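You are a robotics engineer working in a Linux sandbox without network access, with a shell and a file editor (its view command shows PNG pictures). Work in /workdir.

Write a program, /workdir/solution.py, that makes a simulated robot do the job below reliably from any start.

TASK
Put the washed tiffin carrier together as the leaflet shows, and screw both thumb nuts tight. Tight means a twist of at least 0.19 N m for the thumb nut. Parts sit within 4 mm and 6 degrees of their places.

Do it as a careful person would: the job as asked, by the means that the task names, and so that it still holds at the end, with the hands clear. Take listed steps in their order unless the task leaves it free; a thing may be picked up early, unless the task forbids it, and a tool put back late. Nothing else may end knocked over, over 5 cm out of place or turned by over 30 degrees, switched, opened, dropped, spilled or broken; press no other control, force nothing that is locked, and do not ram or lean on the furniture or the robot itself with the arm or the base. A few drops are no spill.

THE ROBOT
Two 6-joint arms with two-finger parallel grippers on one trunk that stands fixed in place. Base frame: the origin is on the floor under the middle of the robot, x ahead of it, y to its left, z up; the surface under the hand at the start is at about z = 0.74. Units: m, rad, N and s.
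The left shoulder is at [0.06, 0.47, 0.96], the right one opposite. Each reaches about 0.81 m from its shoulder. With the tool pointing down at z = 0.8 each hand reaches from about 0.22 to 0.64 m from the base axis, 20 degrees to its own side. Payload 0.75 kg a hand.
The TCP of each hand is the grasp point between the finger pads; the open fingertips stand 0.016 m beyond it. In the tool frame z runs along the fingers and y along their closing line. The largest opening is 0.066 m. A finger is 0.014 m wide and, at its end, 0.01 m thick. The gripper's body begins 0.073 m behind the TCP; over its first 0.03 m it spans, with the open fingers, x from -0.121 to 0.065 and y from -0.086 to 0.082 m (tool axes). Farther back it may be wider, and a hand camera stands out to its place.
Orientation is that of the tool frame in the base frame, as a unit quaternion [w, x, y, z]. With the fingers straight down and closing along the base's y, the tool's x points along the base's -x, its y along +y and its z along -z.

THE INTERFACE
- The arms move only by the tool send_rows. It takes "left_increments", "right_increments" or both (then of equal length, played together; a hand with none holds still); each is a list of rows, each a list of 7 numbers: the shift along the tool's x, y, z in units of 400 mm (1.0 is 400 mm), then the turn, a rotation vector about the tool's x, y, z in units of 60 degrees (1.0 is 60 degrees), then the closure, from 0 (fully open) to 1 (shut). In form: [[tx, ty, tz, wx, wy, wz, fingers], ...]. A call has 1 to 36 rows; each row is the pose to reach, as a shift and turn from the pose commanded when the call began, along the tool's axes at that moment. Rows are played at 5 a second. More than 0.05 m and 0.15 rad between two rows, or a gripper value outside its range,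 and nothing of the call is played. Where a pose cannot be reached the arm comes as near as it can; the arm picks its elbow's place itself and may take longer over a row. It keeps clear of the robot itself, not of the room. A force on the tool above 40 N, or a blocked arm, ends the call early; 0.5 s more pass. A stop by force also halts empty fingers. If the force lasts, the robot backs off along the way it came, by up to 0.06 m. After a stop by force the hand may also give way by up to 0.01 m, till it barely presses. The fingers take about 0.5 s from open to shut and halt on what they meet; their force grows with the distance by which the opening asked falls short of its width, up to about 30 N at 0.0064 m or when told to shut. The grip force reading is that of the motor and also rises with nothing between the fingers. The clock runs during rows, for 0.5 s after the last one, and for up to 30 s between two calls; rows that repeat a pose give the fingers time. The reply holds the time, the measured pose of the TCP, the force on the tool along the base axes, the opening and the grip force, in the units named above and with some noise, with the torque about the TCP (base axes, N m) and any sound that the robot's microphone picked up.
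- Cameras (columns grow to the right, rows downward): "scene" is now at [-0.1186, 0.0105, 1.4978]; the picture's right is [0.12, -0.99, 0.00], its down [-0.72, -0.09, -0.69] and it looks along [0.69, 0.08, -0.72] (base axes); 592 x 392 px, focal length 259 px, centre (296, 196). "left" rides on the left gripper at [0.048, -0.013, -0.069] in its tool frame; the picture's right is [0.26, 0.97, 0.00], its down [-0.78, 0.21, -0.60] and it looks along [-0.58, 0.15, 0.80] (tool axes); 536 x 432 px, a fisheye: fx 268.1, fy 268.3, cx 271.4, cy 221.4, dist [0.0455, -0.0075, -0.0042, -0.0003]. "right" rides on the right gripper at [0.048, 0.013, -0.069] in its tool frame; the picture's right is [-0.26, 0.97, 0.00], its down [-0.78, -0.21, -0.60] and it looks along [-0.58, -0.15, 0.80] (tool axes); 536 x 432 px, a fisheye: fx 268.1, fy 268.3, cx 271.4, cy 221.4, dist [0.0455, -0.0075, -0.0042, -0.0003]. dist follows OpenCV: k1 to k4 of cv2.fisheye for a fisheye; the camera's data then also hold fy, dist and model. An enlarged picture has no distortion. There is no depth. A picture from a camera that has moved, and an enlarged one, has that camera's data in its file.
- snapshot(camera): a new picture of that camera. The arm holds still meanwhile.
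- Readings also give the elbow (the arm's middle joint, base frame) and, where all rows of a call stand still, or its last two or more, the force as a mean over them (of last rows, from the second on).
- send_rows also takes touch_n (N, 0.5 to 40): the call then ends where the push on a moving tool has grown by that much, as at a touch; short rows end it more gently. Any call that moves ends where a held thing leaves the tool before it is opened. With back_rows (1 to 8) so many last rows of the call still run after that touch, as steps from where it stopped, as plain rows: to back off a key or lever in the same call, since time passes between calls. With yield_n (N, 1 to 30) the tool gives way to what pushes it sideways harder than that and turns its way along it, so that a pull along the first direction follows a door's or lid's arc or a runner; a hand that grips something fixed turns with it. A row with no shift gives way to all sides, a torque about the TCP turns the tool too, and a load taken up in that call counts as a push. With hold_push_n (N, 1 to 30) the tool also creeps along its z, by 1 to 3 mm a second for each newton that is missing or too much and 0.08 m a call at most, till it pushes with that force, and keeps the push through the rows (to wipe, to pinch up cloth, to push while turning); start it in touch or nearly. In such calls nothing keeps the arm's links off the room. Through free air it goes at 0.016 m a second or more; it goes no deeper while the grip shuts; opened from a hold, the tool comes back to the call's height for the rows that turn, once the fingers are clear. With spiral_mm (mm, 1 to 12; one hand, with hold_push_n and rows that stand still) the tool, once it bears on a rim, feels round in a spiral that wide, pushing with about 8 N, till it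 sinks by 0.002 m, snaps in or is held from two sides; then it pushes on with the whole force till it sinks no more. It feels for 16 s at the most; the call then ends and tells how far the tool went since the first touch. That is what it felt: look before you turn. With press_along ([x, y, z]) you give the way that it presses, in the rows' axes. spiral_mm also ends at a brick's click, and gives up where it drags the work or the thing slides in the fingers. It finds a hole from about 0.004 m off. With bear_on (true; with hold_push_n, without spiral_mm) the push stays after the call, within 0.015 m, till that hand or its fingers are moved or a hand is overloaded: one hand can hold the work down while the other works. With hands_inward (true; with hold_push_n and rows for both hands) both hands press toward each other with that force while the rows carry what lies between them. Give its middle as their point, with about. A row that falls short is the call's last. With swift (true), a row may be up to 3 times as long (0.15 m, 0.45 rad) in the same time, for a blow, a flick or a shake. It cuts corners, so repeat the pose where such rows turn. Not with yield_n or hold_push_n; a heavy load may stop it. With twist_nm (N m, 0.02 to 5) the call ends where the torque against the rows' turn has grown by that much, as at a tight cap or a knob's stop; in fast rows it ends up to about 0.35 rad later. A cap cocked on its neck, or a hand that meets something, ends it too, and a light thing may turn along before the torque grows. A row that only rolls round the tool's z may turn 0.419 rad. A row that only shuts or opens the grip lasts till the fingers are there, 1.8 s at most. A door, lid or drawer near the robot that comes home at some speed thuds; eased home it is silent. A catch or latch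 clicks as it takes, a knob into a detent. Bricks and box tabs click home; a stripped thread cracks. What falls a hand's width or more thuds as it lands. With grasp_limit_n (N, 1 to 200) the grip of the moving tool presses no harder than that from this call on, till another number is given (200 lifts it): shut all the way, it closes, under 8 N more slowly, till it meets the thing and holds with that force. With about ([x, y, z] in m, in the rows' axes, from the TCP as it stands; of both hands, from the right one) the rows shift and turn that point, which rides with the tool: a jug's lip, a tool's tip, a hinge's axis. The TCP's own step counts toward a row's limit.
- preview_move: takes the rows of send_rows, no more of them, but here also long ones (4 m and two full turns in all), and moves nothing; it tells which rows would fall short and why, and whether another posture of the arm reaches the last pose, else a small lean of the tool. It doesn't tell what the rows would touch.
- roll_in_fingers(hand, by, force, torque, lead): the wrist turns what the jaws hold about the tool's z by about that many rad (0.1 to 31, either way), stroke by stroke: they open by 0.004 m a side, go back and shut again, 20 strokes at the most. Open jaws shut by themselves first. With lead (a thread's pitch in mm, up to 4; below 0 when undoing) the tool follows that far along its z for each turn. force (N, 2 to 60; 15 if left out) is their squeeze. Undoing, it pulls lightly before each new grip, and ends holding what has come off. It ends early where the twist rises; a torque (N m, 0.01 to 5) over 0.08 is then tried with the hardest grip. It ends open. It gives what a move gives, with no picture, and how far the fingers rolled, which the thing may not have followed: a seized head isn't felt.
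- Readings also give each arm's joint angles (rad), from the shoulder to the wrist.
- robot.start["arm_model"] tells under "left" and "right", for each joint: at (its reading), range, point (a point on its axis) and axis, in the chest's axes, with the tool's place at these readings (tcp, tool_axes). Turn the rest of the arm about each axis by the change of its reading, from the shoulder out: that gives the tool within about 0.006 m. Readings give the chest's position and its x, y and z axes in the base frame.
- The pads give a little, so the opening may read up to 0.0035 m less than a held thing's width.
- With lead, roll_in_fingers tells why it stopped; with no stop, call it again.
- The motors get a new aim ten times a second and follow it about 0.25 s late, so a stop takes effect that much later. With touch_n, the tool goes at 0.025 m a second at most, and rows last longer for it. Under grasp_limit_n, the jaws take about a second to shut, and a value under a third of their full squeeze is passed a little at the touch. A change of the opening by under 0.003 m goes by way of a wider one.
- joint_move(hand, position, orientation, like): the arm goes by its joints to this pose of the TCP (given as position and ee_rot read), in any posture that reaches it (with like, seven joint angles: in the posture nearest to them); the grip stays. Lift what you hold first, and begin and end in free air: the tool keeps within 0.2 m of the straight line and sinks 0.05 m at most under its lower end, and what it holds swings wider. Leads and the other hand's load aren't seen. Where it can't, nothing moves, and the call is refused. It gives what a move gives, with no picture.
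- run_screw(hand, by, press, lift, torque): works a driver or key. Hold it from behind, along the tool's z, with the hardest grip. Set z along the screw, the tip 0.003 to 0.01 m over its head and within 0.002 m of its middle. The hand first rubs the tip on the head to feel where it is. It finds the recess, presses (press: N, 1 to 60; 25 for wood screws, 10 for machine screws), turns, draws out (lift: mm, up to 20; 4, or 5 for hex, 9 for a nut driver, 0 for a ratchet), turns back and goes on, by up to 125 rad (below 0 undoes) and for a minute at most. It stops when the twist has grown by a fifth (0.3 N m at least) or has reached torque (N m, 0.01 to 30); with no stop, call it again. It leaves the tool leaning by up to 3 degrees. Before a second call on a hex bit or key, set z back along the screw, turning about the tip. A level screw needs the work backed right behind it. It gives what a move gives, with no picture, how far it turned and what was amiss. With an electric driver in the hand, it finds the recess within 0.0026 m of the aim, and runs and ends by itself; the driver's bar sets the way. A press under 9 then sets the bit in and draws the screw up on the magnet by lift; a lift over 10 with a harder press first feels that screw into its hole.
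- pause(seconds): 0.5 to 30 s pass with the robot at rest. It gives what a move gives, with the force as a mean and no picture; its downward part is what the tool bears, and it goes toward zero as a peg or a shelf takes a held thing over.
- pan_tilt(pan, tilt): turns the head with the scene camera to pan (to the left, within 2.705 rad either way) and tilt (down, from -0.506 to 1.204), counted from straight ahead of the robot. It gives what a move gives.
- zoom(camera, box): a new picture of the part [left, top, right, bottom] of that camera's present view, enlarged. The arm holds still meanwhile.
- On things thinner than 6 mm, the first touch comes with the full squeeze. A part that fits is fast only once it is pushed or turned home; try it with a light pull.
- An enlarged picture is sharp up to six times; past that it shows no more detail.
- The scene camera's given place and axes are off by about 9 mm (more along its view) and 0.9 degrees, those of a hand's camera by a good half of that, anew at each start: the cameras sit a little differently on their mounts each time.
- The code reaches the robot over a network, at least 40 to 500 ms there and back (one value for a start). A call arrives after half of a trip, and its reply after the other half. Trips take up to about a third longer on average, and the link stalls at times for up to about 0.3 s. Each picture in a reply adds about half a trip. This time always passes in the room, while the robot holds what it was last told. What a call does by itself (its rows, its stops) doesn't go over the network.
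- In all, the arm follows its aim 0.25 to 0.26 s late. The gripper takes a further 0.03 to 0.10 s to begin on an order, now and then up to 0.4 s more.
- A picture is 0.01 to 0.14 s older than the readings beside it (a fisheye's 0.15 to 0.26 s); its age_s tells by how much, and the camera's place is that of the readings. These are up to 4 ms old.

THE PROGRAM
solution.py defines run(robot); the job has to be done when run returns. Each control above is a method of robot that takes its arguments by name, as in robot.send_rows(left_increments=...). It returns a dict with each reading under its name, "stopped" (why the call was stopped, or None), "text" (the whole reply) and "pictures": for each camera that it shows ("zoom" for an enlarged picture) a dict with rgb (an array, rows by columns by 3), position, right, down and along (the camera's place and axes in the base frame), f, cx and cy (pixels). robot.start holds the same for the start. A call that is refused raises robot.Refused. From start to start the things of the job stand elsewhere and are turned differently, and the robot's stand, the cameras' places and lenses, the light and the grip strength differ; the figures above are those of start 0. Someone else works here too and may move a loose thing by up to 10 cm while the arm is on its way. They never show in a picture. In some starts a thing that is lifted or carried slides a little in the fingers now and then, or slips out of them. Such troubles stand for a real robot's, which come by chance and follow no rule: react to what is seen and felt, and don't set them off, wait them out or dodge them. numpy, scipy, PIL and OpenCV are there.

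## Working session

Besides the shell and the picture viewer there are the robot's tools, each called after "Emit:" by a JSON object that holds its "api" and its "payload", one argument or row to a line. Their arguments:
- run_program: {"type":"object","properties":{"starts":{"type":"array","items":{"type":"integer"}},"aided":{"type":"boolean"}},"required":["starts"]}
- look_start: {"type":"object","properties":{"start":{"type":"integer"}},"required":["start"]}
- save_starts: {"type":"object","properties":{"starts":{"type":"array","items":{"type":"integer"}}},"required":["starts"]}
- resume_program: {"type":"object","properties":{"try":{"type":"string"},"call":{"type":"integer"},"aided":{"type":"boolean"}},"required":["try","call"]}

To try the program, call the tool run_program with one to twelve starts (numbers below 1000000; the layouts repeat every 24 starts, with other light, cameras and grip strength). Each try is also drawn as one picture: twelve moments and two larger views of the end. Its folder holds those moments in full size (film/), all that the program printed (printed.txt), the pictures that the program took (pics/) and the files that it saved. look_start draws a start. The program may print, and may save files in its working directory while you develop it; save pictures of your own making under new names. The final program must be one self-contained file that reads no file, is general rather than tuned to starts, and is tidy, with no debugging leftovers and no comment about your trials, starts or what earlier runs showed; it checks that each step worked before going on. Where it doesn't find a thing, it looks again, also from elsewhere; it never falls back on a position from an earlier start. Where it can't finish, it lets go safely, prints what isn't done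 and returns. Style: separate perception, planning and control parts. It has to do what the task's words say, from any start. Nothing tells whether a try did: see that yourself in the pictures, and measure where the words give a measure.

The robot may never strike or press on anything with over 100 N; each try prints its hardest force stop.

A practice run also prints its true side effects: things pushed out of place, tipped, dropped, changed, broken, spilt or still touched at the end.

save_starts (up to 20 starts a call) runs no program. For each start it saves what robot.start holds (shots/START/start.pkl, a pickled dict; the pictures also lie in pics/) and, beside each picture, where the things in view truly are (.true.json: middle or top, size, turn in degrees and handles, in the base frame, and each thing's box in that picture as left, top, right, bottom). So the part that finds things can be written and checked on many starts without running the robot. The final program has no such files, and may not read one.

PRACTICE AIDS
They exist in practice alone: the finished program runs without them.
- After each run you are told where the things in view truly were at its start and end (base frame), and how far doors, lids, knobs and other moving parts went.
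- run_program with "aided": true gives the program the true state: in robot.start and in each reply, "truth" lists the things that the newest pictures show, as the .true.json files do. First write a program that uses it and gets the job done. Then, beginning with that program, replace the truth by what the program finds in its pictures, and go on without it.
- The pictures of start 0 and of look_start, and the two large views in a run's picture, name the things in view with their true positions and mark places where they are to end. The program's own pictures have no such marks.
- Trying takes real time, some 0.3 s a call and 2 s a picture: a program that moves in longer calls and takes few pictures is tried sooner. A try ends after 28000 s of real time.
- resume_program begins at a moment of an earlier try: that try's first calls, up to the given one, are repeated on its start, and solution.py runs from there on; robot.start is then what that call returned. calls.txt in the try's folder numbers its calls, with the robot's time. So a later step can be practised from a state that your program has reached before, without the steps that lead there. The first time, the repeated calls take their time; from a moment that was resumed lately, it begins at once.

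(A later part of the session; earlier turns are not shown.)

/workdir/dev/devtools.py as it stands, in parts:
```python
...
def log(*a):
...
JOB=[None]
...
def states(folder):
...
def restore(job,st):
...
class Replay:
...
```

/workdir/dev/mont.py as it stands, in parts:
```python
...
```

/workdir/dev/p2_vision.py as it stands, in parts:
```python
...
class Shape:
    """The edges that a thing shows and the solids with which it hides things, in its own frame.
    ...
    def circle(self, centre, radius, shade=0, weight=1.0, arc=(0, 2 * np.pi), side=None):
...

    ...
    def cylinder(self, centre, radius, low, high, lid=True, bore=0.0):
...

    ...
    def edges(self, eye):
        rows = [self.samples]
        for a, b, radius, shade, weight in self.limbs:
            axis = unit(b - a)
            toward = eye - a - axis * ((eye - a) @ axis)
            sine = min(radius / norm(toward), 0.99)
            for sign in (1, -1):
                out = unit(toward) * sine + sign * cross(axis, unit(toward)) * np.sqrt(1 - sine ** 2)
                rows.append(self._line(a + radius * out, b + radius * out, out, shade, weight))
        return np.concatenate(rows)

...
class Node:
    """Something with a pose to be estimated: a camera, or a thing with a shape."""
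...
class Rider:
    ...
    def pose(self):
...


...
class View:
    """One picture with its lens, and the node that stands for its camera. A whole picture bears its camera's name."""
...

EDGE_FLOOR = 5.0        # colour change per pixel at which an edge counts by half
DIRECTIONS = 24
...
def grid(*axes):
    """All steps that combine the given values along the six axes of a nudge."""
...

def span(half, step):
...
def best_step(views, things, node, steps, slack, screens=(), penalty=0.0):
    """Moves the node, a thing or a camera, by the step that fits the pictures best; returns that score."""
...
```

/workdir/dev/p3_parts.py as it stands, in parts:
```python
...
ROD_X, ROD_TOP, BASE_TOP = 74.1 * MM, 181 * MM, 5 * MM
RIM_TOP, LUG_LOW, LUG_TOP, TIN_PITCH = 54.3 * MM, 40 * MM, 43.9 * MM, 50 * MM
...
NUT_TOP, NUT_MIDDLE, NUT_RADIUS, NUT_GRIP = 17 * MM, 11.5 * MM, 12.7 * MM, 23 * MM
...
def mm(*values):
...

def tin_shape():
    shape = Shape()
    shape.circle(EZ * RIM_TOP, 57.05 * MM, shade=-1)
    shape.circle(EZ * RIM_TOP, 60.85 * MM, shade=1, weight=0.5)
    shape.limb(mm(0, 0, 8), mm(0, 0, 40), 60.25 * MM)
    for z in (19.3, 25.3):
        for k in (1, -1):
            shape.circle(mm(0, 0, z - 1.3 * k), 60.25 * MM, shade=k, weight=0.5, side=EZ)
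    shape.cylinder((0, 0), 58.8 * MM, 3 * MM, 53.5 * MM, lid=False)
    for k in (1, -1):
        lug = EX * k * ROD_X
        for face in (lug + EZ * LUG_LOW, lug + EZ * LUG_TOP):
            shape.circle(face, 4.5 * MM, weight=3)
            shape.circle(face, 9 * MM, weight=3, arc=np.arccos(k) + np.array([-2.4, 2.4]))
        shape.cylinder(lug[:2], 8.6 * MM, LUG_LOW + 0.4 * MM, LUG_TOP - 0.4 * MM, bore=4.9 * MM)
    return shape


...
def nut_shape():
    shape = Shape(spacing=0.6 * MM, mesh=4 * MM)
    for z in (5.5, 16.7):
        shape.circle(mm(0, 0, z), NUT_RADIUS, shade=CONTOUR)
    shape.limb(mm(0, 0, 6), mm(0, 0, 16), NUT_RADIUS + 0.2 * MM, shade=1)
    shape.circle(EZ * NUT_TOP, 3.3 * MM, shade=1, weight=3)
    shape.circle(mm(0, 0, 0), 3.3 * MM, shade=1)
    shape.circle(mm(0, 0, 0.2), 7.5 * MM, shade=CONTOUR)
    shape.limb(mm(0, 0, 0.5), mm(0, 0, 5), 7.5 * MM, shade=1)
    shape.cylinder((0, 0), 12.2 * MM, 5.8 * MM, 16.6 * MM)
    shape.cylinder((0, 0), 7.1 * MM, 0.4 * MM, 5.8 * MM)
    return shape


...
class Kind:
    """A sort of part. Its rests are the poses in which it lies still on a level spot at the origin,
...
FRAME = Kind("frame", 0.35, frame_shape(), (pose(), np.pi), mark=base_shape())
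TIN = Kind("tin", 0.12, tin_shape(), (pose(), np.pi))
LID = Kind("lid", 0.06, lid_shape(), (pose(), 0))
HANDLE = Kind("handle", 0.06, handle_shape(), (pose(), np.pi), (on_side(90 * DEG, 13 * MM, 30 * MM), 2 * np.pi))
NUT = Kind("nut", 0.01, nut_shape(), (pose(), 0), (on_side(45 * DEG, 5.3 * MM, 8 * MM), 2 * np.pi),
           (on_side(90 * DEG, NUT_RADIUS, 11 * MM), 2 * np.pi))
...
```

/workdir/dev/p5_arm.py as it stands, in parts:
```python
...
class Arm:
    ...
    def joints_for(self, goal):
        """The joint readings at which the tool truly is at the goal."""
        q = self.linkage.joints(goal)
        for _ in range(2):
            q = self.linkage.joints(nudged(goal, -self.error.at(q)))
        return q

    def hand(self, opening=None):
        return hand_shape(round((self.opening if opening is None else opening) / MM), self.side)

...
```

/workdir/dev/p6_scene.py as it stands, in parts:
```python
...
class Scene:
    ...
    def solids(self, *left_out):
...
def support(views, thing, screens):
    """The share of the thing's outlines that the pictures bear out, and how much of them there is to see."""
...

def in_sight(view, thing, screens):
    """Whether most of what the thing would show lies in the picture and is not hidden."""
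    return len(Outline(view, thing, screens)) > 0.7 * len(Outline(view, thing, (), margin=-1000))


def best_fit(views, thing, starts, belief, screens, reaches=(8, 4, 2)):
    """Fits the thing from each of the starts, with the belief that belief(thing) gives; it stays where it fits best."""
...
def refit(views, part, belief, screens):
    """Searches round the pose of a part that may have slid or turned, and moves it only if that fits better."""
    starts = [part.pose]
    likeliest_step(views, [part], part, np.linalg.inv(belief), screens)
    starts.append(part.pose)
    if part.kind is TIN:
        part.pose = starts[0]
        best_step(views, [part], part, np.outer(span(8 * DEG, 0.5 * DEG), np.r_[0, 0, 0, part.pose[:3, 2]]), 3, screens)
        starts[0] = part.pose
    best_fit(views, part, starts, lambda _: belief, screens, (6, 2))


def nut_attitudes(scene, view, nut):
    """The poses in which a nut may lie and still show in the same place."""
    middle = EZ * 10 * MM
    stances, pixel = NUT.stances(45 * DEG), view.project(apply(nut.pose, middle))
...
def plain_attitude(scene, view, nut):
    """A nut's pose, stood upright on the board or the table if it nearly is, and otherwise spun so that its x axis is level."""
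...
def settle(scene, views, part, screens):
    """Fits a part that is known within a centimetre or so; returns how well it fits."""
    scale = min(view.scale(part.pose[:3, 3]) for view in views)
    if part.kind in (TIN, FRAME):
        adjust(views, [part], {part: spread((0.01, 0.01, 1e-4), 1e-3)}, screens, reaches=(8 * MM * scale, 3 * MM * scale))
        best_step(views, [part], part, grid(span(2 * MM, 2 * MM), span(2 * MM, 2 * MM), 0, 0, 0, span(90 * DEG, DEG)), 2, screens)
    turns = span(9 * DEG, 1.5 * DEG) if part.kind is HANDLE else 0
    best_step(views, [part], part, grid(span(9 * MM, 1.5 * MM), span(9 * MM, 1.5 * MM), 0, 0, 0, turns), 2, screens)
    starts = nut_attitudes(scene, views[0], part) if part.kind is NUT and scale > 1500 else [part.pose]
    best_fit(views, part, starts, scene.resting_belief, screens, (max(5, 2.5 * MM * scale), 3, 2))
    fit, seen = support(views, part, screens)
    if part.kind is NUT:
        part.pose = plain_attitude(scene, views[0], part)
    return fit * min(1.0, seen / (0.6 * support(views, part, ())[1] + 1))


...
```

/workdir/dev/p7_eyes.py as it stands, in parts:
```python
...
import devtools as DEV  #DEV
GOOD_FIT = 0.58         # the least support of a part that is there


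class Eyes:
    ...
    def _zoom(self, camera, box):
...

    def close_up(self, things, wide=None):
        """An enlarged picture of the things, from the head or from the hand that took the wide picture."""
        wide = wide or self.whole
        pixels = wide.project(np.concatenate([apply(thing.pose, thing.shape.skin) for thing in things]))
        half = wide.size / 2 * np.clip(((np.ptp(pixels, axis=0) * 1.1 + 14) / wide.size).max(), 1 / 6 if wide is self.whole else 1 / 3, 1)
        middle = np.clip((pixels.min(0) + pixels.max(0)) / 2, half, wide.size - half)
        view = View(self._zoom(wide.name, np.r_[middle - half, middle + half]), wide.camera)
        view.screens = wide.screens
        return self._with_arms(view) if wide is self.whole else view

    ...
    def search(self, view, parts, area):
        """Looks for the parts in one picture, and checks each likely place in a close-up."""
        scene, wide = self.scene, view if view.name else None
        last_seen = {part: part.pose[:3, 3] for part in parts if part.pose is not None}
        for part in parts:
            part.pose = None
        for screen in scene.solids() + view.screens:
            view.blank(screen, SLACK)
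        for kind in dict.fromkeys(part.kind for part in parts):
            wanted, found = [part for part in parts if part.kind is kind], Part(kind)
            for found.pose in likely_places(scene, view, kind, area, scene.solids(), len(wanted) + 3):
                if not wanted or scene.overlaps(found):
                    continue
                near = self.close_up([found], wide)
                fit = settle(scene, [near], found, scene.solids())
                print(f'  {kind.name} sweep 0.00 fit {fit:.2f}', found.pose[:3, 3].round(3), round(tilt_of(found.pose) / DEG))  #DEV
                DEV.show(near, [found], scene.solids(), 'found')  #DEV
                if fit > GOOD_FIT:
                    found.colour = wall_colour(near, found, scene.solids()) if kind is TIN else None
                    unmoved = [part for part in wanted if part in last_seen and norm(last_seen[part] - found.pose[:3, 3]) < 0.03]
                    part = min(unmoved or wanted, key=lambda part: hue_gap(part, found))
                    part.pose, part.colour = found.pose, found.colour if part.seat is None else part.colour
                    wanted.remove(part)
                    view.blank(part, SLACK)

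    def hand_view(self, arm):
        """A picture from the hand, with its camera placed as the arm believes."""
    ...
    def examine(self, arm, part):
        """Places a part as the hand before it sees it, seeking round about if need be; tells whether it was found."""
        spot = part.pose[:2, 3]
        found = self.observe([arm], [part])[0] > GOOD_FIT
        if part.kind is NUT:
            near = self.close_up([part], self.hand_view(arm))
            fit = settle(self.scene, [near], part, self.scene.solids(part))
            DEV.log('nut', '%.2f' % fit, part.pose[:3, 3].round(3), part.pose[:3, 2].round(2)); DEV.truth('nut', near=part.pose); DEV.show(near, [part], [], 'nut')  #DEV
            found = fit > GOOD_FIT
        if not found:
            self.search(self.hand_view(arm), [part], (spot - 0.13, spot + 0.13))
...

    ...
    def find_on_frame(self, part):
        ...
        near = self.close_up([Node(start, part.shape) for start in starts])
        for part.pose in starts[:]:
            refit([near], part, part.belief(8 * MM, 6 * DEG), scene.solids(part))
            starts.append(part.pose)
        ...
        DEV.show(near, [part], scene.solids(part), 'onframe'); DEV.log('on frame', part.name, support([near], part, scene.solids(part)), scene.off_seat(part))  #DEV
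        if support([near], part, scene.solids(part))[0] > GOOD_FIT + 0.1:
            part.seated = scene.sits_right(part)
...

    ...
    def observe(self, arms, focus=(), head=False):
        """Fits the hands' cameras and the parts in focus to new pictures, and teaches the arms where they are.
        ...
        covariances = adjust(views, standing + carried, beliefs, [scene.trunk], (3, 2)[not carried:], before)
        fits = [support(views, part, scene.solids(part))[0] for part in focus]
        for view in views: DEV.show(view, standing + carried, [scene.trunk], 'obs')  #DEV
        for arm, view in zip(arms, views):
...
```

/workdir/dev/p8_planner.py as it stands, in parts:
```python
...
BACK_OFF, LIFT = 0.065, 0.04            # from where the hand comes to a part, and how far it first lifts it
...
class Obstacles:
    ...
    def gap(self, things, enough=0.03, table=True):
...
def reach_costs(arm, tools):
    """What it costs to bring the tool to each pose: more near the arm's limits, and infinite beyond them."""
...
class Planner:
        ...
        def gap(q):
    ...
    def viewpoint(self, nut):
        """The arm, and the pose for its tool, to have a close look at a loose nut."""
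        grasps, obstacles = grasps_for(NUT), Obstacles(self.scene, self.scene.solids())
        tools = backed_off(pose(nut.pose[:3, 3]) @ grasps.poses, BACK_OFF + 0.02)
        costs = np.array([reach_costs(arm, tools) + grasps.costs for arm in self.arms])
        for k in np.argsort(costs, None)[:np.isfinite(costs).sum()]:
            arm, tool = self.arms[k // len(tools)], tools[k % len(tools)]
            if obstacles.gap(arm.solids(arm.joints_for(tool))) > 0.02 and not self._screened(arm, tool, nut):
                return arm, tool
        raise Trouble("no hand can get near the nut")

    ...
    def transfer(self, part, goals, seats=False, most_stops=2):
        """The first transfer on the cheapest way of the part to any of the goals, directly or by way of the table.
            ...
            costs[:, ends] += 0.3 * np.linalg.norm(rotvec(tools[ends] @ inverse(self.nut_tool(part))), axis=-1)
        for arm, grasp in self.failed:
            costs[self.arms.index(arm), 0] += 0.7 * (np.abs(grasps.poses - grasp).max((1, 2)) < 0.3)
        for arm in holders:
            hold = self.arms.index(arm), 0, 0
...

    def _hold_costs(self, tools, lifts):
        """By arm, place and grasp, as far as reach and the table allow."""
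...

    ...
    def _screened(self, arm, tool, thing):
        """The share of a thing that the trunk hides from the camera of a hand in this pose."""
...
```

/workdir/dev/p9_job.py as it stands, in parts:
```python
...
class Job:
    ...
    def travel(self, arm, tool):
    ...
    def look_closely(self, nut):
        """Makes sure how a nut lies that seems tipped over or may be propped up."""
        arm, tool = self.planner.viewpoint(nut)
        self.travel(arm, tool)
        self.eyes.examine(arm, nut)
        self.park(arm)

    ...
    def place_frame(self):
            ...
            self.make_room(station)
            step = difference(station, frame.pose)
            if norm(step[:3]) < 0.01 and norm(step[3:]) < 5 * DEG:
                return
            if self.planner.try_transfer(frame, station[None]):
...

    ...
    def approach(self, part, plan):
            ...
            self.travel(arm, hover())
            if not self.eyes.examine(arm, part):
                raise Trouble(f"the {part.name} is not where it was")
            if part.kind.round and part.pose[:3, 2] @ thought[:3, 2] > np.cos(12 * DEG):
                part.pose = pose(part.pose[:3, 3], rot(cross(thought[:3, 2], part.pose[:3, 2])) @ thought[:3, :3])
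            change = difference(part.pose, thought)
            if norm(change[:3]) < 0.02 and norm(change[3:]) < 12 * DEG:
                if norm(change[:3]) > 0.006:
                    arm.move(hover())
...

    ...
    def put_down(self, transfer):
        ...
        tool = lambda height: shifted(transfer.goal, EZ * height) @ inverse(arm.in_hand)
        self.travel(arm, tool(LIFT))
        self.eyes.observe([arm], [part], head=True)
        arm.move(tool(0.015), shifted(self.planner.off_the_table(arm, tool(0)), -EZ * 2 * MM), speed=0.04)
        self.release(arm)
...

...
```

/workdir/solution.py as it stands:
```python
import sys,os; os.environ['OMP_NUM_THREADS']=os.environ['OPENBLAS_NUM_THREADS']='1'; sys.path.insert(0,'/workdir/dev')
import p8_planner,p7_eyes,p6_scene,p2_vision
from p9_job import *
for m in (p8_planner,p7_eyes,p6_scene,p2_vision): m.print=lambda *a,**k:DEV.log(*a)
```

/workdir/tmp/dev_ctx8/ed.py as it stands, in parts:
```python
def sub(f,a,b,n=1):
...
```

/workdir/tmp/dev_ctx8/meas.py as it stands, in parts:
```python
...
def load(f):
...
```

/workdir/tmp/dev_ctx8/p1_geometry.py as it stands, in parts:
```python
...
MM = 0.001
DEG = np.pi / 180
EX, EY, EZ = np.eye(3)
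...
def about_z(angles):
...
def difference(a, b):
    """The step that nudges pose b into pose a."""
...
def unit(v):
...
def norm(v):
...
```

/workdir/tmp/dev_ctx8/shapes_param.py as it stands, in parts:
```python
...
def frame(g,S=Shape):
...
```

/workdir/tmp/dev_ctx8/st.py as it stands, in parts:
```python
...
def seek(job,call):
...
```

```bash
cd /workdir/runs; p(){ grep -E "#($2) +picture" 039_start$1/log.txt | awk '{printf "%03d\n",$NF}' | while read n; do ls 039_start$1/ov/${n}_*; done; }; F="$(p 136 '70|80|85') $(p 143 '132|174') $(p 132 '52|54') $(p 138 '44|46')"; echo $F; python /workdir/dev/mont.py /workdir/tmp/m.png 4 480 $F; grep -v "picture\|watch\|checkpoint" 039_start136/log.txt | grep -A3 "===== frame" | cut -c1-150|head -20; grep -v "picture\|watch\|checkpoint" 039_start143/log.txt | grep -A22 "426.3 #171 ===== tin" | cut -c1-150 | tail -8
```

```text
039_start136/ov/034_obs.jpg 039_start136/ov/035_obs.jpg 039_start136/ov/042_obs.jpg 039_start136/ov/043_obs.jpg 039_start136/ov/044_obs.jpg 039_start136/ov/045_obs.jpg 039_start143/ov/060_obs.jpg 039_start143/ov/086_obs.jpg 039_start132/ov/027_obs.jpg 039_start132/ov/028_nut.jpg 039_start138/ov/023_obs.jpg 039_start138/ov/024_nut.jpg
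  83.3 #41 ===== frame
  83.3 #41    station [ 0.37  -0.003] [-0.12   0.038  0.     0.     0.    -1.571] 1.1
  83.3 #41    plan nut [(0, 13, 0, 6)] [0.03, 0.41] 72
  83.3 #41    plan nut [(0, 105, 0, 1)] [0.0, 0.27] 74
--
 200.5 #96 ===== frame
 200.5 #96    station [0.357 0.004] [ 0.08  -0.012  0.     0.     0.    -0.349] 0.74
 200.5 #96    plan nut [(0, 74, 0, 15)] [0.07, 0.18] 76
 200.5 #96    plan nut [(1, 106, 0, 2)] [0.05, 0.41] 89
 440.7 #185   handle sweep 0.00 fit 0.78 [0.451 0.31  0.74 ] 0
 440.7 #185    likely nut [(0.84, 0), (0.85, 0), (0.37, 45)]
 440.7 #186   nut sweep 0.00 fit 0.84 [0.348 0.331 0.74 ] 0
 440.7 #187   nut sweep 0.00 fit 0.82 [ 0.225 -0.127  0.75 ] 0
 465.0 #189 obs right surprise    0.1    0.5    0.0 | -0.08  -0.01  -0.01 fit 0.81 of 586 [0.81]
 465.0 #191 nut 0.74 [ 0.225 -0.126  0.75 ] [0. 0. 1.]
 465.0 #191    truth thumb nut [0.24, -0.126, 0.758] -134.0 0 [0.75, 0.767]
 473.5 #192 ===== frame
```

View /workdir/tmp/m.png

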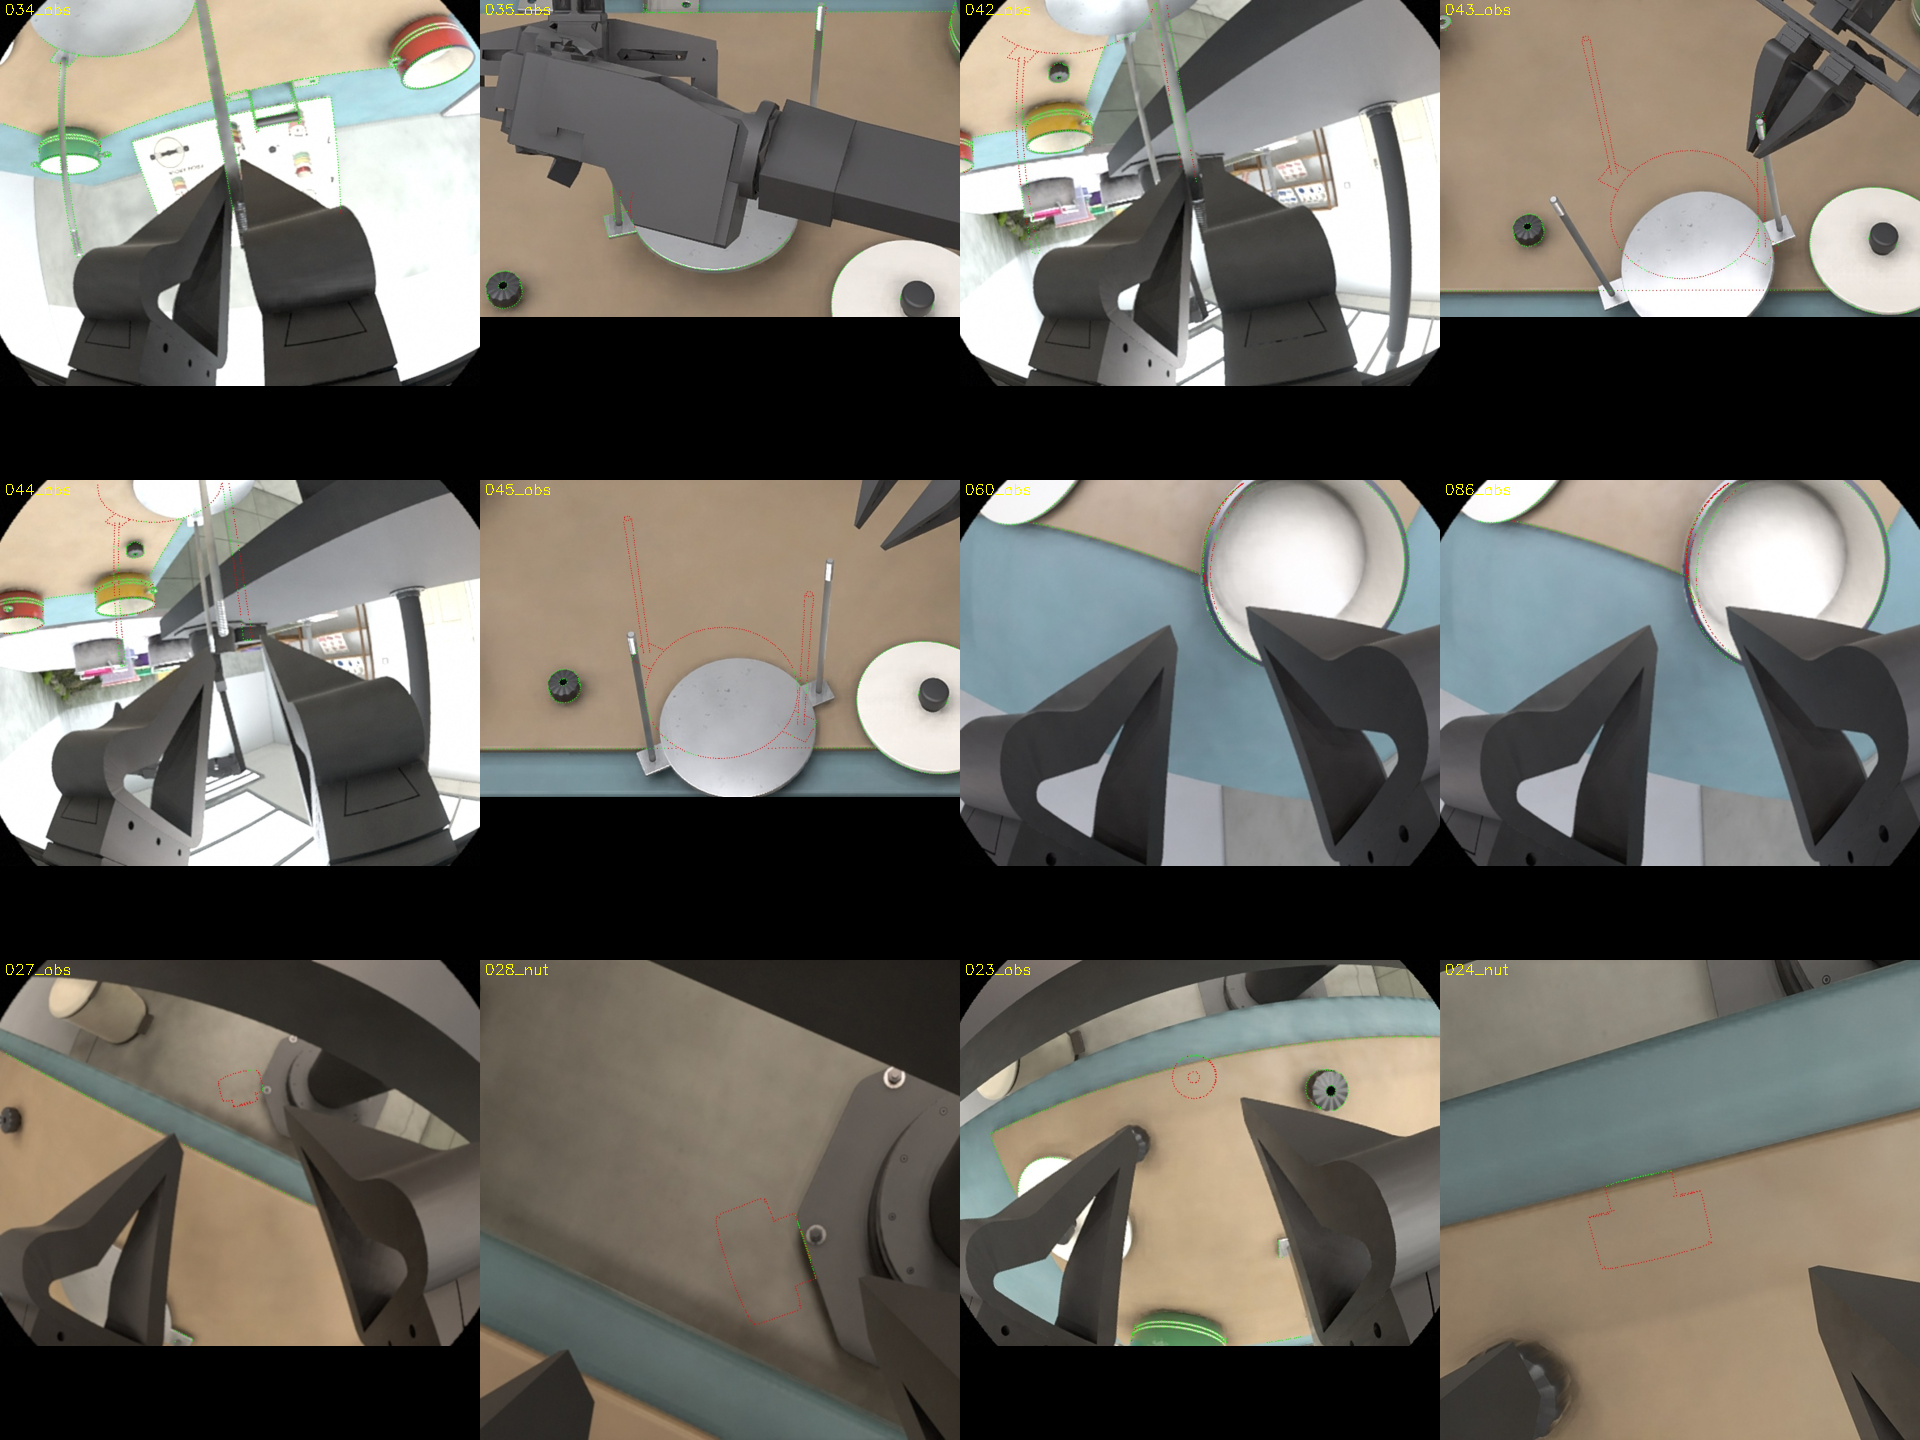

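```bash
cd /workdir/dev; python - <<'E'
from ed import sub
# stripes seen edge-on
sub('p2_vision.py','''        rows = [self.samples]
        for a, b, radius''','''        edge_on = np.abs(unit(self.samples[:, :3] - eye)[:, 2] * self.samples[:, 8] * self.samples[:, 9]) > 0.95
        rows = [self.samples[~edge_on]]     # a stripe on a wall does not show from straight above
        for a, b, radius''')
# lugs as a shape of their own
sub('p3_parts.py','''def tin_shape():
    shape = Shape()
    shape.circle(EZ * RIM_TOP, 57.05''','''def lugs_shape():
    shape = Shape()
    for k in (1, -1):
        lug = EX * k * ROD_X
        for face in (lug + EZ * LUG_LOW, lug + EZ * LUG_TOP):
            shape.circle(face, 4.5 * MM, weight=3)
            shape.circle(face, 9 * MM, weight=3, arc=np.arccos(k) + np.array([-2.4, 2.4]))
        shape.cylinder(lug[:2], 8.6 * MM, LUG_LOW + 0.4 * MM, LUG_TOP - 0.4 * MM, bore=4.9 * MM)
    return shape


def tin_shape():
    shape = lugs_shape()
    shape.circle(EZ * RIM_TOP, 57.05''')
sub('p3_parts.py','''    shape.cylinder((0, 0), 58.8 * MM, 3 * MM, 53.5 * MM, lid=False)
    for k in (1, -1):
        lug = EX * k * ROD_X
        for face in (lug + EZ * LUG_LOW, lug + EZ * LUG_TOP):
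            shape.circle(face, 4.5 * MM, weight=3)
            shape.circle(face, 9 * MM, weight=3, arc=np.arccos(k) + np.array([-2.4, 2.4]))
        shape.cylinder(lug[:2], 8.6 * MM, LUG_LOW + 0.4 * MM, LUG_TOP - 0.4 * MM, bore=4.9 * MM)
    return shape
''','''    shape.cylinder((0, 0), 58.8 * MM, 3 * MM, 53.5 * MM, lid=False)
    return shape
''')
sub('p3_parts.py','''LID = Kind(''','''LUGS = lugs_shape()
LID = Kind(''')
sub('p3_parts.py','''    shape.circle(EZ * NUT_TOP, 3.3 * MM, shade=1, weight=3)
    shape.circle(mm(0, 0, 0), 3.3 * MM, shade=1)''','''    shape.circle(EZ * NUT_TOP, 3.3 * MM, weight=3)
    shape.circle(mm(0, 0, 0), 3.3 * MM)''')
sub('p6_scene.py','''def in_sight(''','''def clear_support(views, thing, screens):
    """The share of the outlines that is borne out, counted the less the more of the thing is hidden."""
    fit, seen = support(views, thing, screens)
    return fit * min(1.0, seen / (0.6 * support(views, thing, ())[1] + 1))


def lug_support(views, tin, screens):
    """As support, for a tin's lugs alone."""
    return support(views, Node(tin.pose, LUGS), [tin, *screens])


def turn_to_lugs(views, tin, screens):
    """Turns a tin about its axis to where the pictures show its lugs, trying anew at each turn what is hidden."""
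    found = []
    for tin.pose in tin.pose @ about_z(np.arange(0, 180, 15) * DEG):
        lugs = Node(tin.pose, LUGS)
        best_step(views, [lugs], lugs, grid(span(2 * MM, 2 * MM), span(2 * MM, 2 * MM), 0, 0, 0, span(8 * DEG, DEG)), 2, [tin, *screens])
        tin.pose = lugs.pose
        fit, seen = lug_support(views, tin, screens)
        found.append(((fit - 0.4) * np.sqrt(seen), tin.pose))
    print('   lugs', [round(f, 1) for f, _ in found])  #DEV
    tin.pose = max(found, key=lambda entry: entry[0])[1]


def in_sight(''')
sub('p6_scene.py','''        best_step(views, [part], part, grid(span(2 * MM, 2 * MM), span(2 * MM, 2 * MM), 0, 0, 0, span(90 * DEG, DEG)), 2, screens)
    turns = span(9 * DEG, 1.5 * DEG) if part.kind is HANDLE else 0
''','''    if part.kind is TIN:
        turn_to_lugs(views, part, screens)
    if part.kind is FRAME:
        best_step(views, [part], part, grid(span(2 * MM, 2 * MM), span(2 * MM, 2 * MM), 0, 0, 0, span(90 * DEG, DEG)), 2, screens)
    turns = span(9 * DEG, 1.5 * DEG) if part.kind is HANDLE else 0
''')
sub('p6_scene.py','''    starts = nut_attitudes(scene, views[0], part) if part.kind is NUT and scale > 1500 else [part.pose]
''','''    starts = [part.pose] + (nut_attitudes(scene, views[0], part) if part.kind is NUT and scale > 1500 else [])
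''')
sub('p6_scene.py','''    fit, seen = support(views, part, screens)
    if part.kind is NUT:
        part.pose = plain_attitude(scene, views[0], part)
    return fit * min(1.0, seen / (0.6 * support(views, part, ())[1] + 1))
''','''    fit = clear_support(views, part, screens)
    if part.kind is NUT:
        part.pose = plain_attitude(scene, views[0], part)
    return fit
''')
sub('p6_scene.py','''        starts[0] = part.pose
    best_fit(views, part, starts, lambda _: belief''','''        starts[0] = part.pose
    for rod in (ROD_X, -ROD_X) if part.kind is FRAME else ():       # it may swing about the rod by which it is held
        part.pose = starts[0]
        swung = part.pose @ pose(EX * rod) @ about_z(span(90 * DEG, DEG)) @ pose(-EX * rod)
        best_step(views, [part], part, difference(swung, part.pose), 4, screens)
        starts.append(part.pose)
    best_fit(views, part, starts, lambda _: belief''')
sub('p7_eyes.py','''    def close_up(self, things, wide=None):
        """An enlarged picture of the things, from the head or from the hand that took the wide picture."""''','''    def close_up(self, things, wide=None, finest=np.inf):
        """An enlarged picture of the things, from the head or from the hand that took the wide picture.

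        It is shrunk again where it would show more pixels per metre than finest.
        """''')
sub('p7_eyes.py','''        view = View(self._zoom(wide.name, np.r_[middle - half, middle + half]), wide.camera)
''','''        picture = self._zoom(wide.name, np.r_[middle - half, middle + half])
        view = View(shrunk(picture, finest * norm(things[0].pose[:3, 3] - wide.eye) / picture["f"]), wide.camera)
''')
sub('p2_vision.py','''EDGE_FLOOR = 5.0 ''','''def shrunk(picture, factor):
    """The picture with its lens, made smaller if the factor is below one."""
    if factor >= 1:
        return picture
    rgb = cv2.resize(np.asarray(picture["rgb"]), None, fx=factor, fy=factor, interpolation=cv2.INTER_AREA)
    return dict(picture, rgb=rgb, **{key: picture[key] * factor for key in ("f", "fy", "cx", "cy") if key in picture})


EDGE_FLOOR = 5.0 ''')
sub('p7_eyes.py','''near = self.close_up([found], wide)''','''near = self.close_up([found], wide, FINEST)''')
sub('p7_eyes.py','''near = self.close_up([part], self.hand_view(arm))''','''near = self.close_up([part], self.hand_view(arm), FINEST)''')
sub('p7_eyes.py','''GOOD_FIT = 0.58         # the least support of a part that is there
''','''GOOD_FIT = 0.58         # the least support of a part that is there
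FINEST = 2400           # pixels per metre beyond which flutes and chamfers show that the shapes leave out
''')
sub('p7_eyes.py','''        for part.pose in starts[:]:
            refit(''','''        if len(starts) > 1 and part.kind is not NUT:
            refit(''')
sub('p7_eyes.py','''        if support([near], part, scene.solids(part))[0] > GOOD_FIT + 0.1:''','''        if clear_support([near], part, scene.solids(part)) > GOOD_FIT + 0.1:''')
E
grep -n "def difference" -A8 p1_geometry.py; grep -n "def unit" -A4 p1_geometry.py; sed -n '/def find_on_frame/,/def find_on_lid/p' p7_eyes.py
cat > t_obs.py <<'E'
"""Replays observe steps whose first focus is of a kind; logs fits and, for tins, the lugs' support."""
import os; os.environ['OMP_NUM_THREADS']=os.environ['OPENBLAS_NUM_THREADS']='1'
import sys,time,pickle; from p9_job import *; from dbg import fmt,overlay
from st import seek
DEV.SHOW[0]=False; DEV.log=lambda *a:None
def steps(run,kind):
    os.chdir('/workdir/tmp/st'); R=DEV.Replay('/workdir/runs/'+run); job=Job(R); DEV.JOB[0]=None
    first=sorted((int(f[5:-4]),f) for f in os.listdir('/workdir/runs/'+run) if f.startswith('state') and f[5].isdigit())[0][1]
    whole=pickle.load(open(f'/workdir/runs/{run}/{first}','rb'))['whole']
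    for tag,call,info,st in DEV.states('/workdir/runs/'+run):
        if not info['focus'] or job.scene.parts[info['focus'][0]].kind is not kind: continue
        whole.camera.pose=st['whole']; st['whole']=whole; DEV.restore(job,st); seek(job,call)
        yield job,call,[job.arms[k] for k in info['arms']],[job.scene.parts[k] for k in info['focus']],info['head']
if __name__=='__main__':
    V=[]; DEV.show=lambda v,*a:V.append(v)
    for run in sys.argv[1:]:
        out=[]
        for job,call,arms,focus,head in steps(run,TIN):
            V.clear(); f=job.eyes.observe(arms,focus,head)[0]; t=focus[0]; l,n=lug_support(V,t,job.scene.solids(t))
            out.append('%d:%s %.2f %.2f/%d'%(call,'EHL'[len(V)//2],f,l,n))
        print(run,' | '.join(out),flush=True)
E
time (echo 039_start129 039_start143 039_start126 038_start100 039_start134 039_start137 | xargs -P2 -n3 python t_obs.py)
```

```text
64:def difference(a, b):
65-    """The step that nudges pose b into pose a."""
66-    return np.concatenate([a[..., :3, 3] - b[..., :3, 3], rotvec(a @ inverse(b))], -1)
67-
68-
69-def blend(a, b, share):
70-    return nudged(a, share * difference(b, a))
71-
72-
82:def unit(v):
83-    return v / (np.linalg.norm(v, axis=-1, keepdims=True) + 1e-12)
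84-
85-
86-def norm(v):
    def find_on_frame(self, part):
        """Looks whether the part has come to rest on the frame, in its seat or where it was last seen."""
        scene = self.scene
        starts = [scene.frame.pose @ part.seat] + [part.pose] * (part.pose is not None)
        near = self.close_up([Node(start, part.shape) for start in starts])
        if len(starts) > 1 and part.kind is not NUT:
            refit([near], part, part.belief(8 * MM, 6 * DEG), scene.solids(part))
            starts.append(part.pose)
        best_fit([near], part, starts, lambda part: part.belief(4 * MM, 5 * DEG), scene.solids(part), (12, 6, 3, 2))
        DEV.show(near, [part], scene.solids(part), 'onframe'); DEV.log('on frame', part.name, support([near], part, scene.solids(part)), scene.off_seat(part))  #DEV
        if clear_support([near], part, scene.solids(part)) > GOOD_FIT + 0.1:
            part.seated = scene.sits_right(part)
        else:
            part.lose()

    def find_on_lid(self, nut):
039_start129 54:E 0.77 0.79/64 | 58:H 0.78 0.82/126 | 62:L 0.73 0.80/194 | 67:L 0.75 0.81/160 | 72:L 0.75 0.79/131 | 79:L 0.76 0.77/234 | 86:E 0.73 0.77/82 | 90:H 0.76 0.80/152 | 94:L 0.78 0.83/301 | 99:L 0.76 0.82/222 | 104:L 0.75 0.80/179 | 111:L 0.75 0.78/263 | 118:E 0.15 0.11/77 | 124:E 0.75 0.74/2 | 128:H 0.71 0.55/56 | 132:L 0.67 0.56/220 | 137:L 0.60 0.26/185 | 142:L 0.67 0.47/164 | 149:L 0.65 0.43/167
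039_start143 131:E 0.63 0.00/0 | 152:E 0.66 0.00/0 | 173:E 0.62 0.00/0 | 194:E 0.65 0.00/0 | 198:H 0.76 0.83/63 | 202:L 0.72 0.85/83 | 207:L 0.74 0.82/130 | 212:L 0.74 0.83/106 | 219:L 0.77 0.80/239 | 226:E 0.72 0.81/91 | 230:H 0.68 0.84/146 | 234:L 0.65 0.48/6 | 239:L 0.74 0.83/95 | 244:L 0.73 0.83/86 | 250:L 0.74 0.82/75 | 255:L 0.72 0.68/71 | 261:L 0.74 0.84/146 | 266:L 0.73 0.84/128 | 271:L 0.72 0.82/109 | 278:L 0.77 0.81/274 | 285:E 0.79 0.80/87 | 289:H 0.78 0.84/52 | 293:L 0.66 0.79/45 | 298:L 0.76 0.84/112 | 303:L 0.74 0.83/127 | 310:L 0.77 0.80/232
038_start100 106:E 0.76 0.77/77 | 110:H 0.78 0.83/87 | 114:L 0.76 0.85/195 | 119:L 0.75 0.79/177 | 124:L 0.76 0.82/139 | 131:L 0.77 0.82/217 | 138:E 0.68 0.00/0 | 142:H 0.70 0.84/104 | 146:L 0.72 0.83/101 | 151:L 0.73 0.81/158 | 156:L 0.72 0.79/180 | 161:L 0.72 0.78/173 | 166:L 0.74 0.81/169 | 171:L 0.73 0.79/184 | 176:L 0.70 0.81/205 | 181:L 0.73 0.80/192 | 186:L 0.73 0.79/203 | 191:L 0.72 0.79/187 | 196:L 0.73 0.80/204 | 300:E 0.78 0.82/76 | 304:H 0.71 0.83/74 | 308:L 0.75 0.83/139 | 313:L 0.75 0.81/205 | 318:L 0.76 0.82/166 | 335:H 0.68 0.84/67 | 340:H 0.54 0.47/145 | 443:E 0.66 0.58/68 | 447:H 0.75 0.84/82 | 451:L 0.74 0.84/144 | 456:L 0.74 0.80/193 | 461:L 0.75 0.78/152 | 468:L 0.76 0.79/285 | 475:E 0.76 0.83/86 | 479:H 0.73 0.84/70 | 483:L 0.74 0.83/144 | 488:L 0.76 0.80/204 | 493:L 0.76 0.81/227 | 498:L 0.76 0.81/208 | 503:L 0.76 0.81/182 | 510:L 0.78 0.79/250
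039_start134 97:E 0.79 0.81/73 | 101:H 0.78 0.85/53 | 105:L 0.74 0.83/150 | 110:L 0.74 0.84/129 | 115:L 0.75 0.83/109 | 122:L 0.75 0.81/228 | 129:E 0.74 0.00/0 | 133:H 0.76 0.83/81 | 137:L 0.75 0.82/144 | 142:L 0.75 0.83/153 | 147:L 0.75 0.84/148 | 152:L 0.75 0.84/133 | 159:L 0.77 0.82/160 | 167:E 0.77 0.76/76 | 171:H 0.75 0.80/48 | 175:L 0.75 0.84/120 | 180:L 0.75 0.84/128 | 185:L 0.75 0.84/110 | 192:L 0.77 0.80/261
039_start126 101:E 0.76 0.78/72 | 105:H 0.79 0.82/125 | 109:L 0.75 0.82/217 | 114:L 0.77 0.83/226 | 119:L 0.76 0.83/197 | 126:L 0.76 0.78/126 | 133:E 0.70 0.14/2 | 137:H 0.74 0.82/87 | 141:L 0.71 0.81/150 | 146:L 0.74 0.81/136 | 151:L 0.74 0.82/124 | 158:L 0.77 0.71/262 | 165:E 0.78 0.81/80 | 169:H 0.75 0.76/59 | 173:L 0.69 0.83/54 | 178:L 0.74 0.82/140 | 183:L 0.75 0.80/92 | 188:L 0.73 0.80/149 | 193:L 0.75 0.80/120 | 198:L 0.74 0.81/141 | 203:L 0.75 0.81/134 | 208:L 0.74 0.84/73 | 215:L 0.78 0.82/191
039_start137 83:E 0.73 0.75/71 | 87:H 0.79 0.85/89 | 91:L 0.74 0.84/113 | 96:L 0.78 0.84/189 | 101:L 0.77 0.82/154 | 108:L 0.76 0.80/267 | 115:E 0.73 0.79/77 | 119:H 0.77 0.84/125 | 123:L 0.73 0.83/73 | 128:L 0.76 0.84/130 | 133:L 0.76 0.83/116 | 140:L 0.76 0.79/244 | 148:E 0.77 0.00/0 | 152:H 0.76 0.85/75 | 156:L 0.72 0.82/145 | 161:L 0.74 0.83/154 | 166:L 0.73 0.81/143 | 173:L 0.76 0.79/184
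real	3m5.661s
user	5m42.272s
sys	0m3.756s
```

```bash
cd /workdir/dev; python - <<'E'
from ed import sub
sub('p7_eyes.py','''        fits = [support(views, part, scene.solids(part))[0] for part in focus]
''','''        fits = [support(views, part, scene.solids(part))[0] * (part.kind is not TIN or lugs_agree(views, part, scene.solids(part)))
                for part in focus]
''')
sub('p6_scene.py','''def turn_to_lugs(''','''def lugs_agree(views, tin, screens):
    fit, seen = lug_support(views, tin, screens)
    return fit > 0.55 or seen < 40


def turn_to_lugs(''')
sub('p7_eyes.py','''        if clear_support([near], part, scene.solids(part)) > GOOD_FIT + 0.1:''','''        screens = scene.solids(part)
        if clear_support([near], part, screens) > GOOD_FIT + 0.1:
            if part.kind is TIN and not lugs_agree([near], part, screens):
                turn_to_lugs([near], part, screens)''')
sub('p9_job.py','''            if not self.eyes.examine(arm, part):
                raise''','''            if not self.eyes.examine(arm, part):
                self.planner.failed.append((arm, transfer.grasp))
                raise''')
sub('p9_job.py','''            change = difference(part.pose, thought)
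            if norm(change[:3]) < 0.02 and norm(change[3:]) < 12 * DEG:
                if norm(change[:3]) > 0.006:''','''            if is_near(part.pose, thought):
                if not is_near(part.pose, thought, 6 * MM):''')
sub('p9_job.py','''            step = difference(station, frame.pose)
            if norm(step[:3]) < 0.01 and norm(step[3:]) < 5 * DEG:
''','''            if is_near(frame.pose, station, 0.01, 5 * DEG):
''')
sub('p9_job.py','''        self.travel(arm, tool(LIFT))
        self.eyes.observe([arm], [part], head=True)
''','''        for _ in range(2):
            self.travel(arm, tool(LIFT))
            self.eyes.observe([arm], [part], head=True)
            if is_near(arm.pose, tool(LIFT)):
                break
''')
sub('p1_geometry.py','''def blend(''','''def is_near(a, b, shift=0.02, turn=12 * DEG):
    step = difference(a, b)
    return norm(step[:3]) < shift and norm(step[3:]) < turn


def blend(''')
sub('p9_job.py','''        arm, tool = self.planner.viewpoint(nut)
        self.travel(arm, tool)
        self.eyes.examine(arm, nut)
''','''        arm, grasp, tool = self.planner.viewpoint(nut)
        self.travel(arm, tool)
        if not self.eyes.examine(arm, nut):
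            self.planner.failed.append((arm, grasp))
''')
sub('p8_planner.py','''        """The arm, and the pose for its tool, to have a close look at a loose nut."""''','''        """The arm, a grasp, and the pose before that grasp from which to have a close look at a loose nut."""''')
sub('p8_planner.py','''        costs = np.array([reach_costs(arm, tools) + grasps.costs for arm in self.arms])
        for k in np.argsort(costs, None)[:np.isfinite(costs).sum()]:
            arm, tool = self.arms[k // len(tools)], tools[k % len(tools)]
            if obstacles.gap(arm.solids(arm.joints_for(tool))) > 0.02 and not self._screened(arm, tool, nut):
                return arm, tool
''','''        costs = np.array([reach_costs(arm, tools) + grasps.costs for arm in self.arms]) + self._shunned(grasps)
        for k in np.argsort(costs, None)[:np.isfinite(costs).sum()]:
            arm, grasp, tool = self.arms[k // len(tools)], grasps.poses[k % len(tools)], tools[k % len(tools)]
            if obstacles.gap(arm.solids(arm.joints_for(tool))) > 0.02 and not self._screened(arm, tool, nut):
                return arm, grasp, tool
''')
sub('p8_planner.py','''        for arm, grasp in self.failed:
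            costs[self.arms.index(arm), 0] += 0.7 * (np.abs(grasps.poses - grasp).max((1, 2)) < 0.3)
''','''        costs[:, 0] += self._shunned(grasps)
''')
sub('p8_planner.py','''    def _hold_costs(''','''    def _shunned(self, grasps):
        """By arm and grasp, what it costs that it is like one that has failed."""
        costs = np.zeros((2, len(grasps.poses)))
        for arm, grasp in self.failed:
            costs[self.arms.index(arm)] += 0.7 * (np.abs(grasps.poses - grasp).max((1, 2)) < 0.3)
        return costs

    def _hold_costs(''')
E
grep -n "blend(" p*.py | head -3; grep -n "viewpoint" *.py | grep -v "^p[0-9]"
python - <<'E'
import re,glob,numpy as np,collections
D=collections.defaultdict(list)
for f in sorted(glob.glob('/workdir/runs/03[589]_*/log.txt')):
    L=[l for l in open(f) if 'picture' not in l]; kind=None
    for i,l in enumerate(L):
        m=re.search(r'===== (?:aside )?(\w+)',l)
        if m: kind=m.group(1)
        g=lambda l:[float(x) for x in re.findall(r'\[([^\]]*)\]',l)[-1].split()]
        if ' look ' in l: D[kind,'final' if 'truth' in L[i+1] else 'look'].append(g(l)[0]); D['frame','look'].append(g(l)[1])
        if 'at grasp' in l:
            k=max(j for j in range(i) if ' obs ' in L[j]); D[kind,'examine'].append(g(L[k])[0])
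        if 'in hand' in l: D[kind,'inhand'].append(g(L[i-1])[0])
        if 'put down' in l: D[kind,'down'].append(float(l.split()[4]))
        if re.search(r' stack \[',l): D['nut','stack'].append(g(l)[0]); D['handle','stack'].append(g(l)[1])
        if 'stack at' in l: D['any','stack at'].append(float(l.split()[-1]))
for k in sorted(D): print(k,len(D[k]),sorted(D[k])[:9],np.median(D[k]))
E
```

```text
p1_geometry.py:74:def blend(a, b, share):Traceback (most recent call last):
  File "<stdin>", line 16, in <module>
TypeError: '<' not supported between instances of 'NoneType' and 'str'
```

```bash
cd /workdir/dev; cat build.py | head -40; cat > fits.py <<'E'
import re,glob,numpy as np,collections,sys
D=collections.defaultdict(list)
for f in sorted(glob.glob(f'/workdir/runs/{sys.argv[1]}_*/log.txt')):
    L=[l for l in open(f) if 'picture' not in l]; kind='?'
    for i,l in enumerate(L):
        m=re.search(r'===== (?:aside )?(\w+)',l)
        if m: kind=m.group(1)
        g=lambda l:[float(x) for x in re.findall(r'\[([^\]]*)\]',l)[-1].split()]
        if ' look ' in l: D[kind,'final' if 'truth' in L[i+1] else 'look'].append(g(l)[0]); D['frame','look'].append(g(l)[1])
        if 'at grasp' in l:
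            k=max(j for j in range(i) if ' obs ' in L[j]); D[kind,'examine'].append(g(L[k])[0])
        if 'in hand' in l: D[kind,'inhand'].append(g(L[i-1])[0])
        if 'put down' in l: D[kind,'down'].append(float(l.split()[4]))
        if re.search(r' stack \[',l): D['nut','stack'].append(g(l)[0]); D['handle','stack'].append(g(l)[1])
        if 'stack at' in l: D['any','stack at'].append(float(l.split()[-1]))
for k in sorted(D): print(k,len(D[k]),sorted(D[k])[:9],np.median(D[k]))
E
python fits.py '03[589]'
```

```text
"""Joins dev/p1..p9 into one tidy file."""
import glob,re,sys,ast
imports=[]; body=[]
for f in sorted(glob.glob('/workdir/dev/p[1-9]_*.py')):
    L=[l.rstrip() for l in open(f) if '#DEV' not in l]
    imports+=[l for l in L if re.match(r'(import|from) ',l)]
    body.append('\n'.join(l for l in L if not re.match(r'(import|from) ',l)).strip())
froms={}; plain=set()
for l in imports:
    m=re.match(r'from (\S+) import (.*)',l)
    if m: froms.setdefault(m[1],set()).update(x.strip() for x in m[2].split(','))
    else: plain.add(l)
line=lambda k:f"from {k} import {', '.join(sorted(froms[k]))}"
head=[line(k) for k in sorted(froms) if not k.startswith('scipy')]+['']+sorted(plain)+[line(k) for k in sorted(froms) if k.startswith('scipy')]
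text=open('/workdir/dev/header.txt').read()+'\n'.join(head)+'\n\n'+'\n\n\n'.join(body)+'\n'
text=re.sub(r'\n{4,}','\n\n\n',text)
ast.parse(text); assert 'DEV' not in text.replace('DEVIATIONS','')
out=sys.argv[1] if len(sys.argv)>1 else '/workdir/solution.py'
open(out,'w').write(text); print(out,len(text.splitlines()),'lines, longest',max(map(len,text.splitlines())))
('?', 'down') 5 [0.83, 0.83, 0.84, 0.84, 0.85] 0.84
('?', 'examine') 5 [0.81, 0.83, 0.83, 0.84, 0.84] 0.83
('?', 'inhand') 5 [0.81, 0.82, 0.82, 0.83, 0.84] 0.82
('any', 'stack at') 83 [0.0, 0.25, 0.28, 0.33, 0.36, 0.38, 0.38, 0.39, 0.39] 0.83
('frame', 'down') 7 [0.81, 0.82, 0.83, 0.83, 0.84, 0.84, 0.84] 0.83
('frame', 'examine') 7 [0.79, 0.79, 0.81, 0.83, 0.84, 0.84, 0.85] 0.83
('frame', 'inhand') 7 [0.8, 0.81, 0.81, 0.82, 0.82, 0.83, 0.83] 0.82
('frame', 'look') 1135 [0.49, 0.62, 0.68, 0.71, 0.74, 0.76, 0.77, 0.77, 0.77] 0.82
('handle', 'down') 13 [0.74, 0.76, 0.76, 0.78, 0.78, 0.79, 0.8, 0.8, 0.8] 0.8
('handle', 'examine') 50 [0.65, 0.65, 0.66, 0.67, 0.68, 0.69, 0.71, 0.71, 0.72] 0.795
('handle', 'final') 36 [0.71, 0.71, 0.73, 0.73, 0.74, 0.74, 0.75, 0.75, 0.75] 0.76
('handle', 'inhand') 49 [0.51, 0.58, 0.62, 0.62, 0.63, 0.65, 0.65, 0.66, 0.67] 0.72
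('handle', 'look') 144 [0.65, 0.67, 0.67, 0.67, 0.68, 0.68, 0.68, 0.69, 0.69] 0.73
('handle', 'stack') 1320 [0.2, 0.26, 0.28, 0.3, 0.3, 0.32, 0.33, 0.68, 0.7] 0.77
('lid', 'examine') 39 [0.85, 0.85, 0.86, 0.86, 0.86, 0.86, 0.86, 0.86, 0.86] 0.86
('lid', 'final') 36 [0.77, 0.78, 0.79, 0.79, 0.79, 0.79, 0.79, 0.8, 0.8] 0.81
('lid', 'inhand') 37 [0.8, 0.81, 0.81, 0.82, 0.82, 0.82, 0.82, 0.83, 0.83] 0.83
('lid', 'look') 111 [0.65, 0.7, 0.71, 0.71, 0.72, 0.72, 0.72, 0.72, 0.73] 0.77
('nut', 'down') 63 [0.3, 0.36, 0.5, 0.59, 0.67, 0.74, 0.78, 0.78, 0.82] 0.84
('nut', 'examine') 136 [0.73, 0.76, 0.76, 0.76, 0.77, 0.77, 0.78, 0.78, 0.79] 0.83
('nut', 'final') 65 [0.76, 0.77, 0.77, 0.77, 0.77, 0.78, 0.78, 0.78, 0.78] 0.8
('nut', 'inhand') 131 [0.47, 0.63, 0.63, 0.63, 0.63, 0.63, 0.64, 0.65, 0.67] 0.78
('nut', 'look') 224 [0.32, 0.32, 0.58, 0.63, 0.63, 0.64, 0.65, 0.65, 0.65] 0.71
('nut', 'stack') 1320 [0.05, 0.07, 0.09, 0.14, 0.15, 0.26, 0.31, 0.49, 0.61] 0.75
('tin', 'down') 2 [0.55, 0.74] 0.645
('tin', 'examine') 112 [0.52, 0.55, 0.58, 0.6, 0.6, 0.6, 0.6, 0.61, 0.62] 0.73
('tin', 'final') 107 [0.64, 0.68, 0.71, 0.72, 0.72, 0.72, 0.73, 0.73, 0.74] 0.76
('tin', 'inhand') 112 [0.53, 0.58, 0.64, 0.65, 0.65, 0.65, 0.66, 0.67, 0.67] 0.75
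('tin', 'look') 412 [0.6, 0.6, 0.61, 0.61, 0.61, 0.61, 0.63, 0.64, 0.65] 0.73
```

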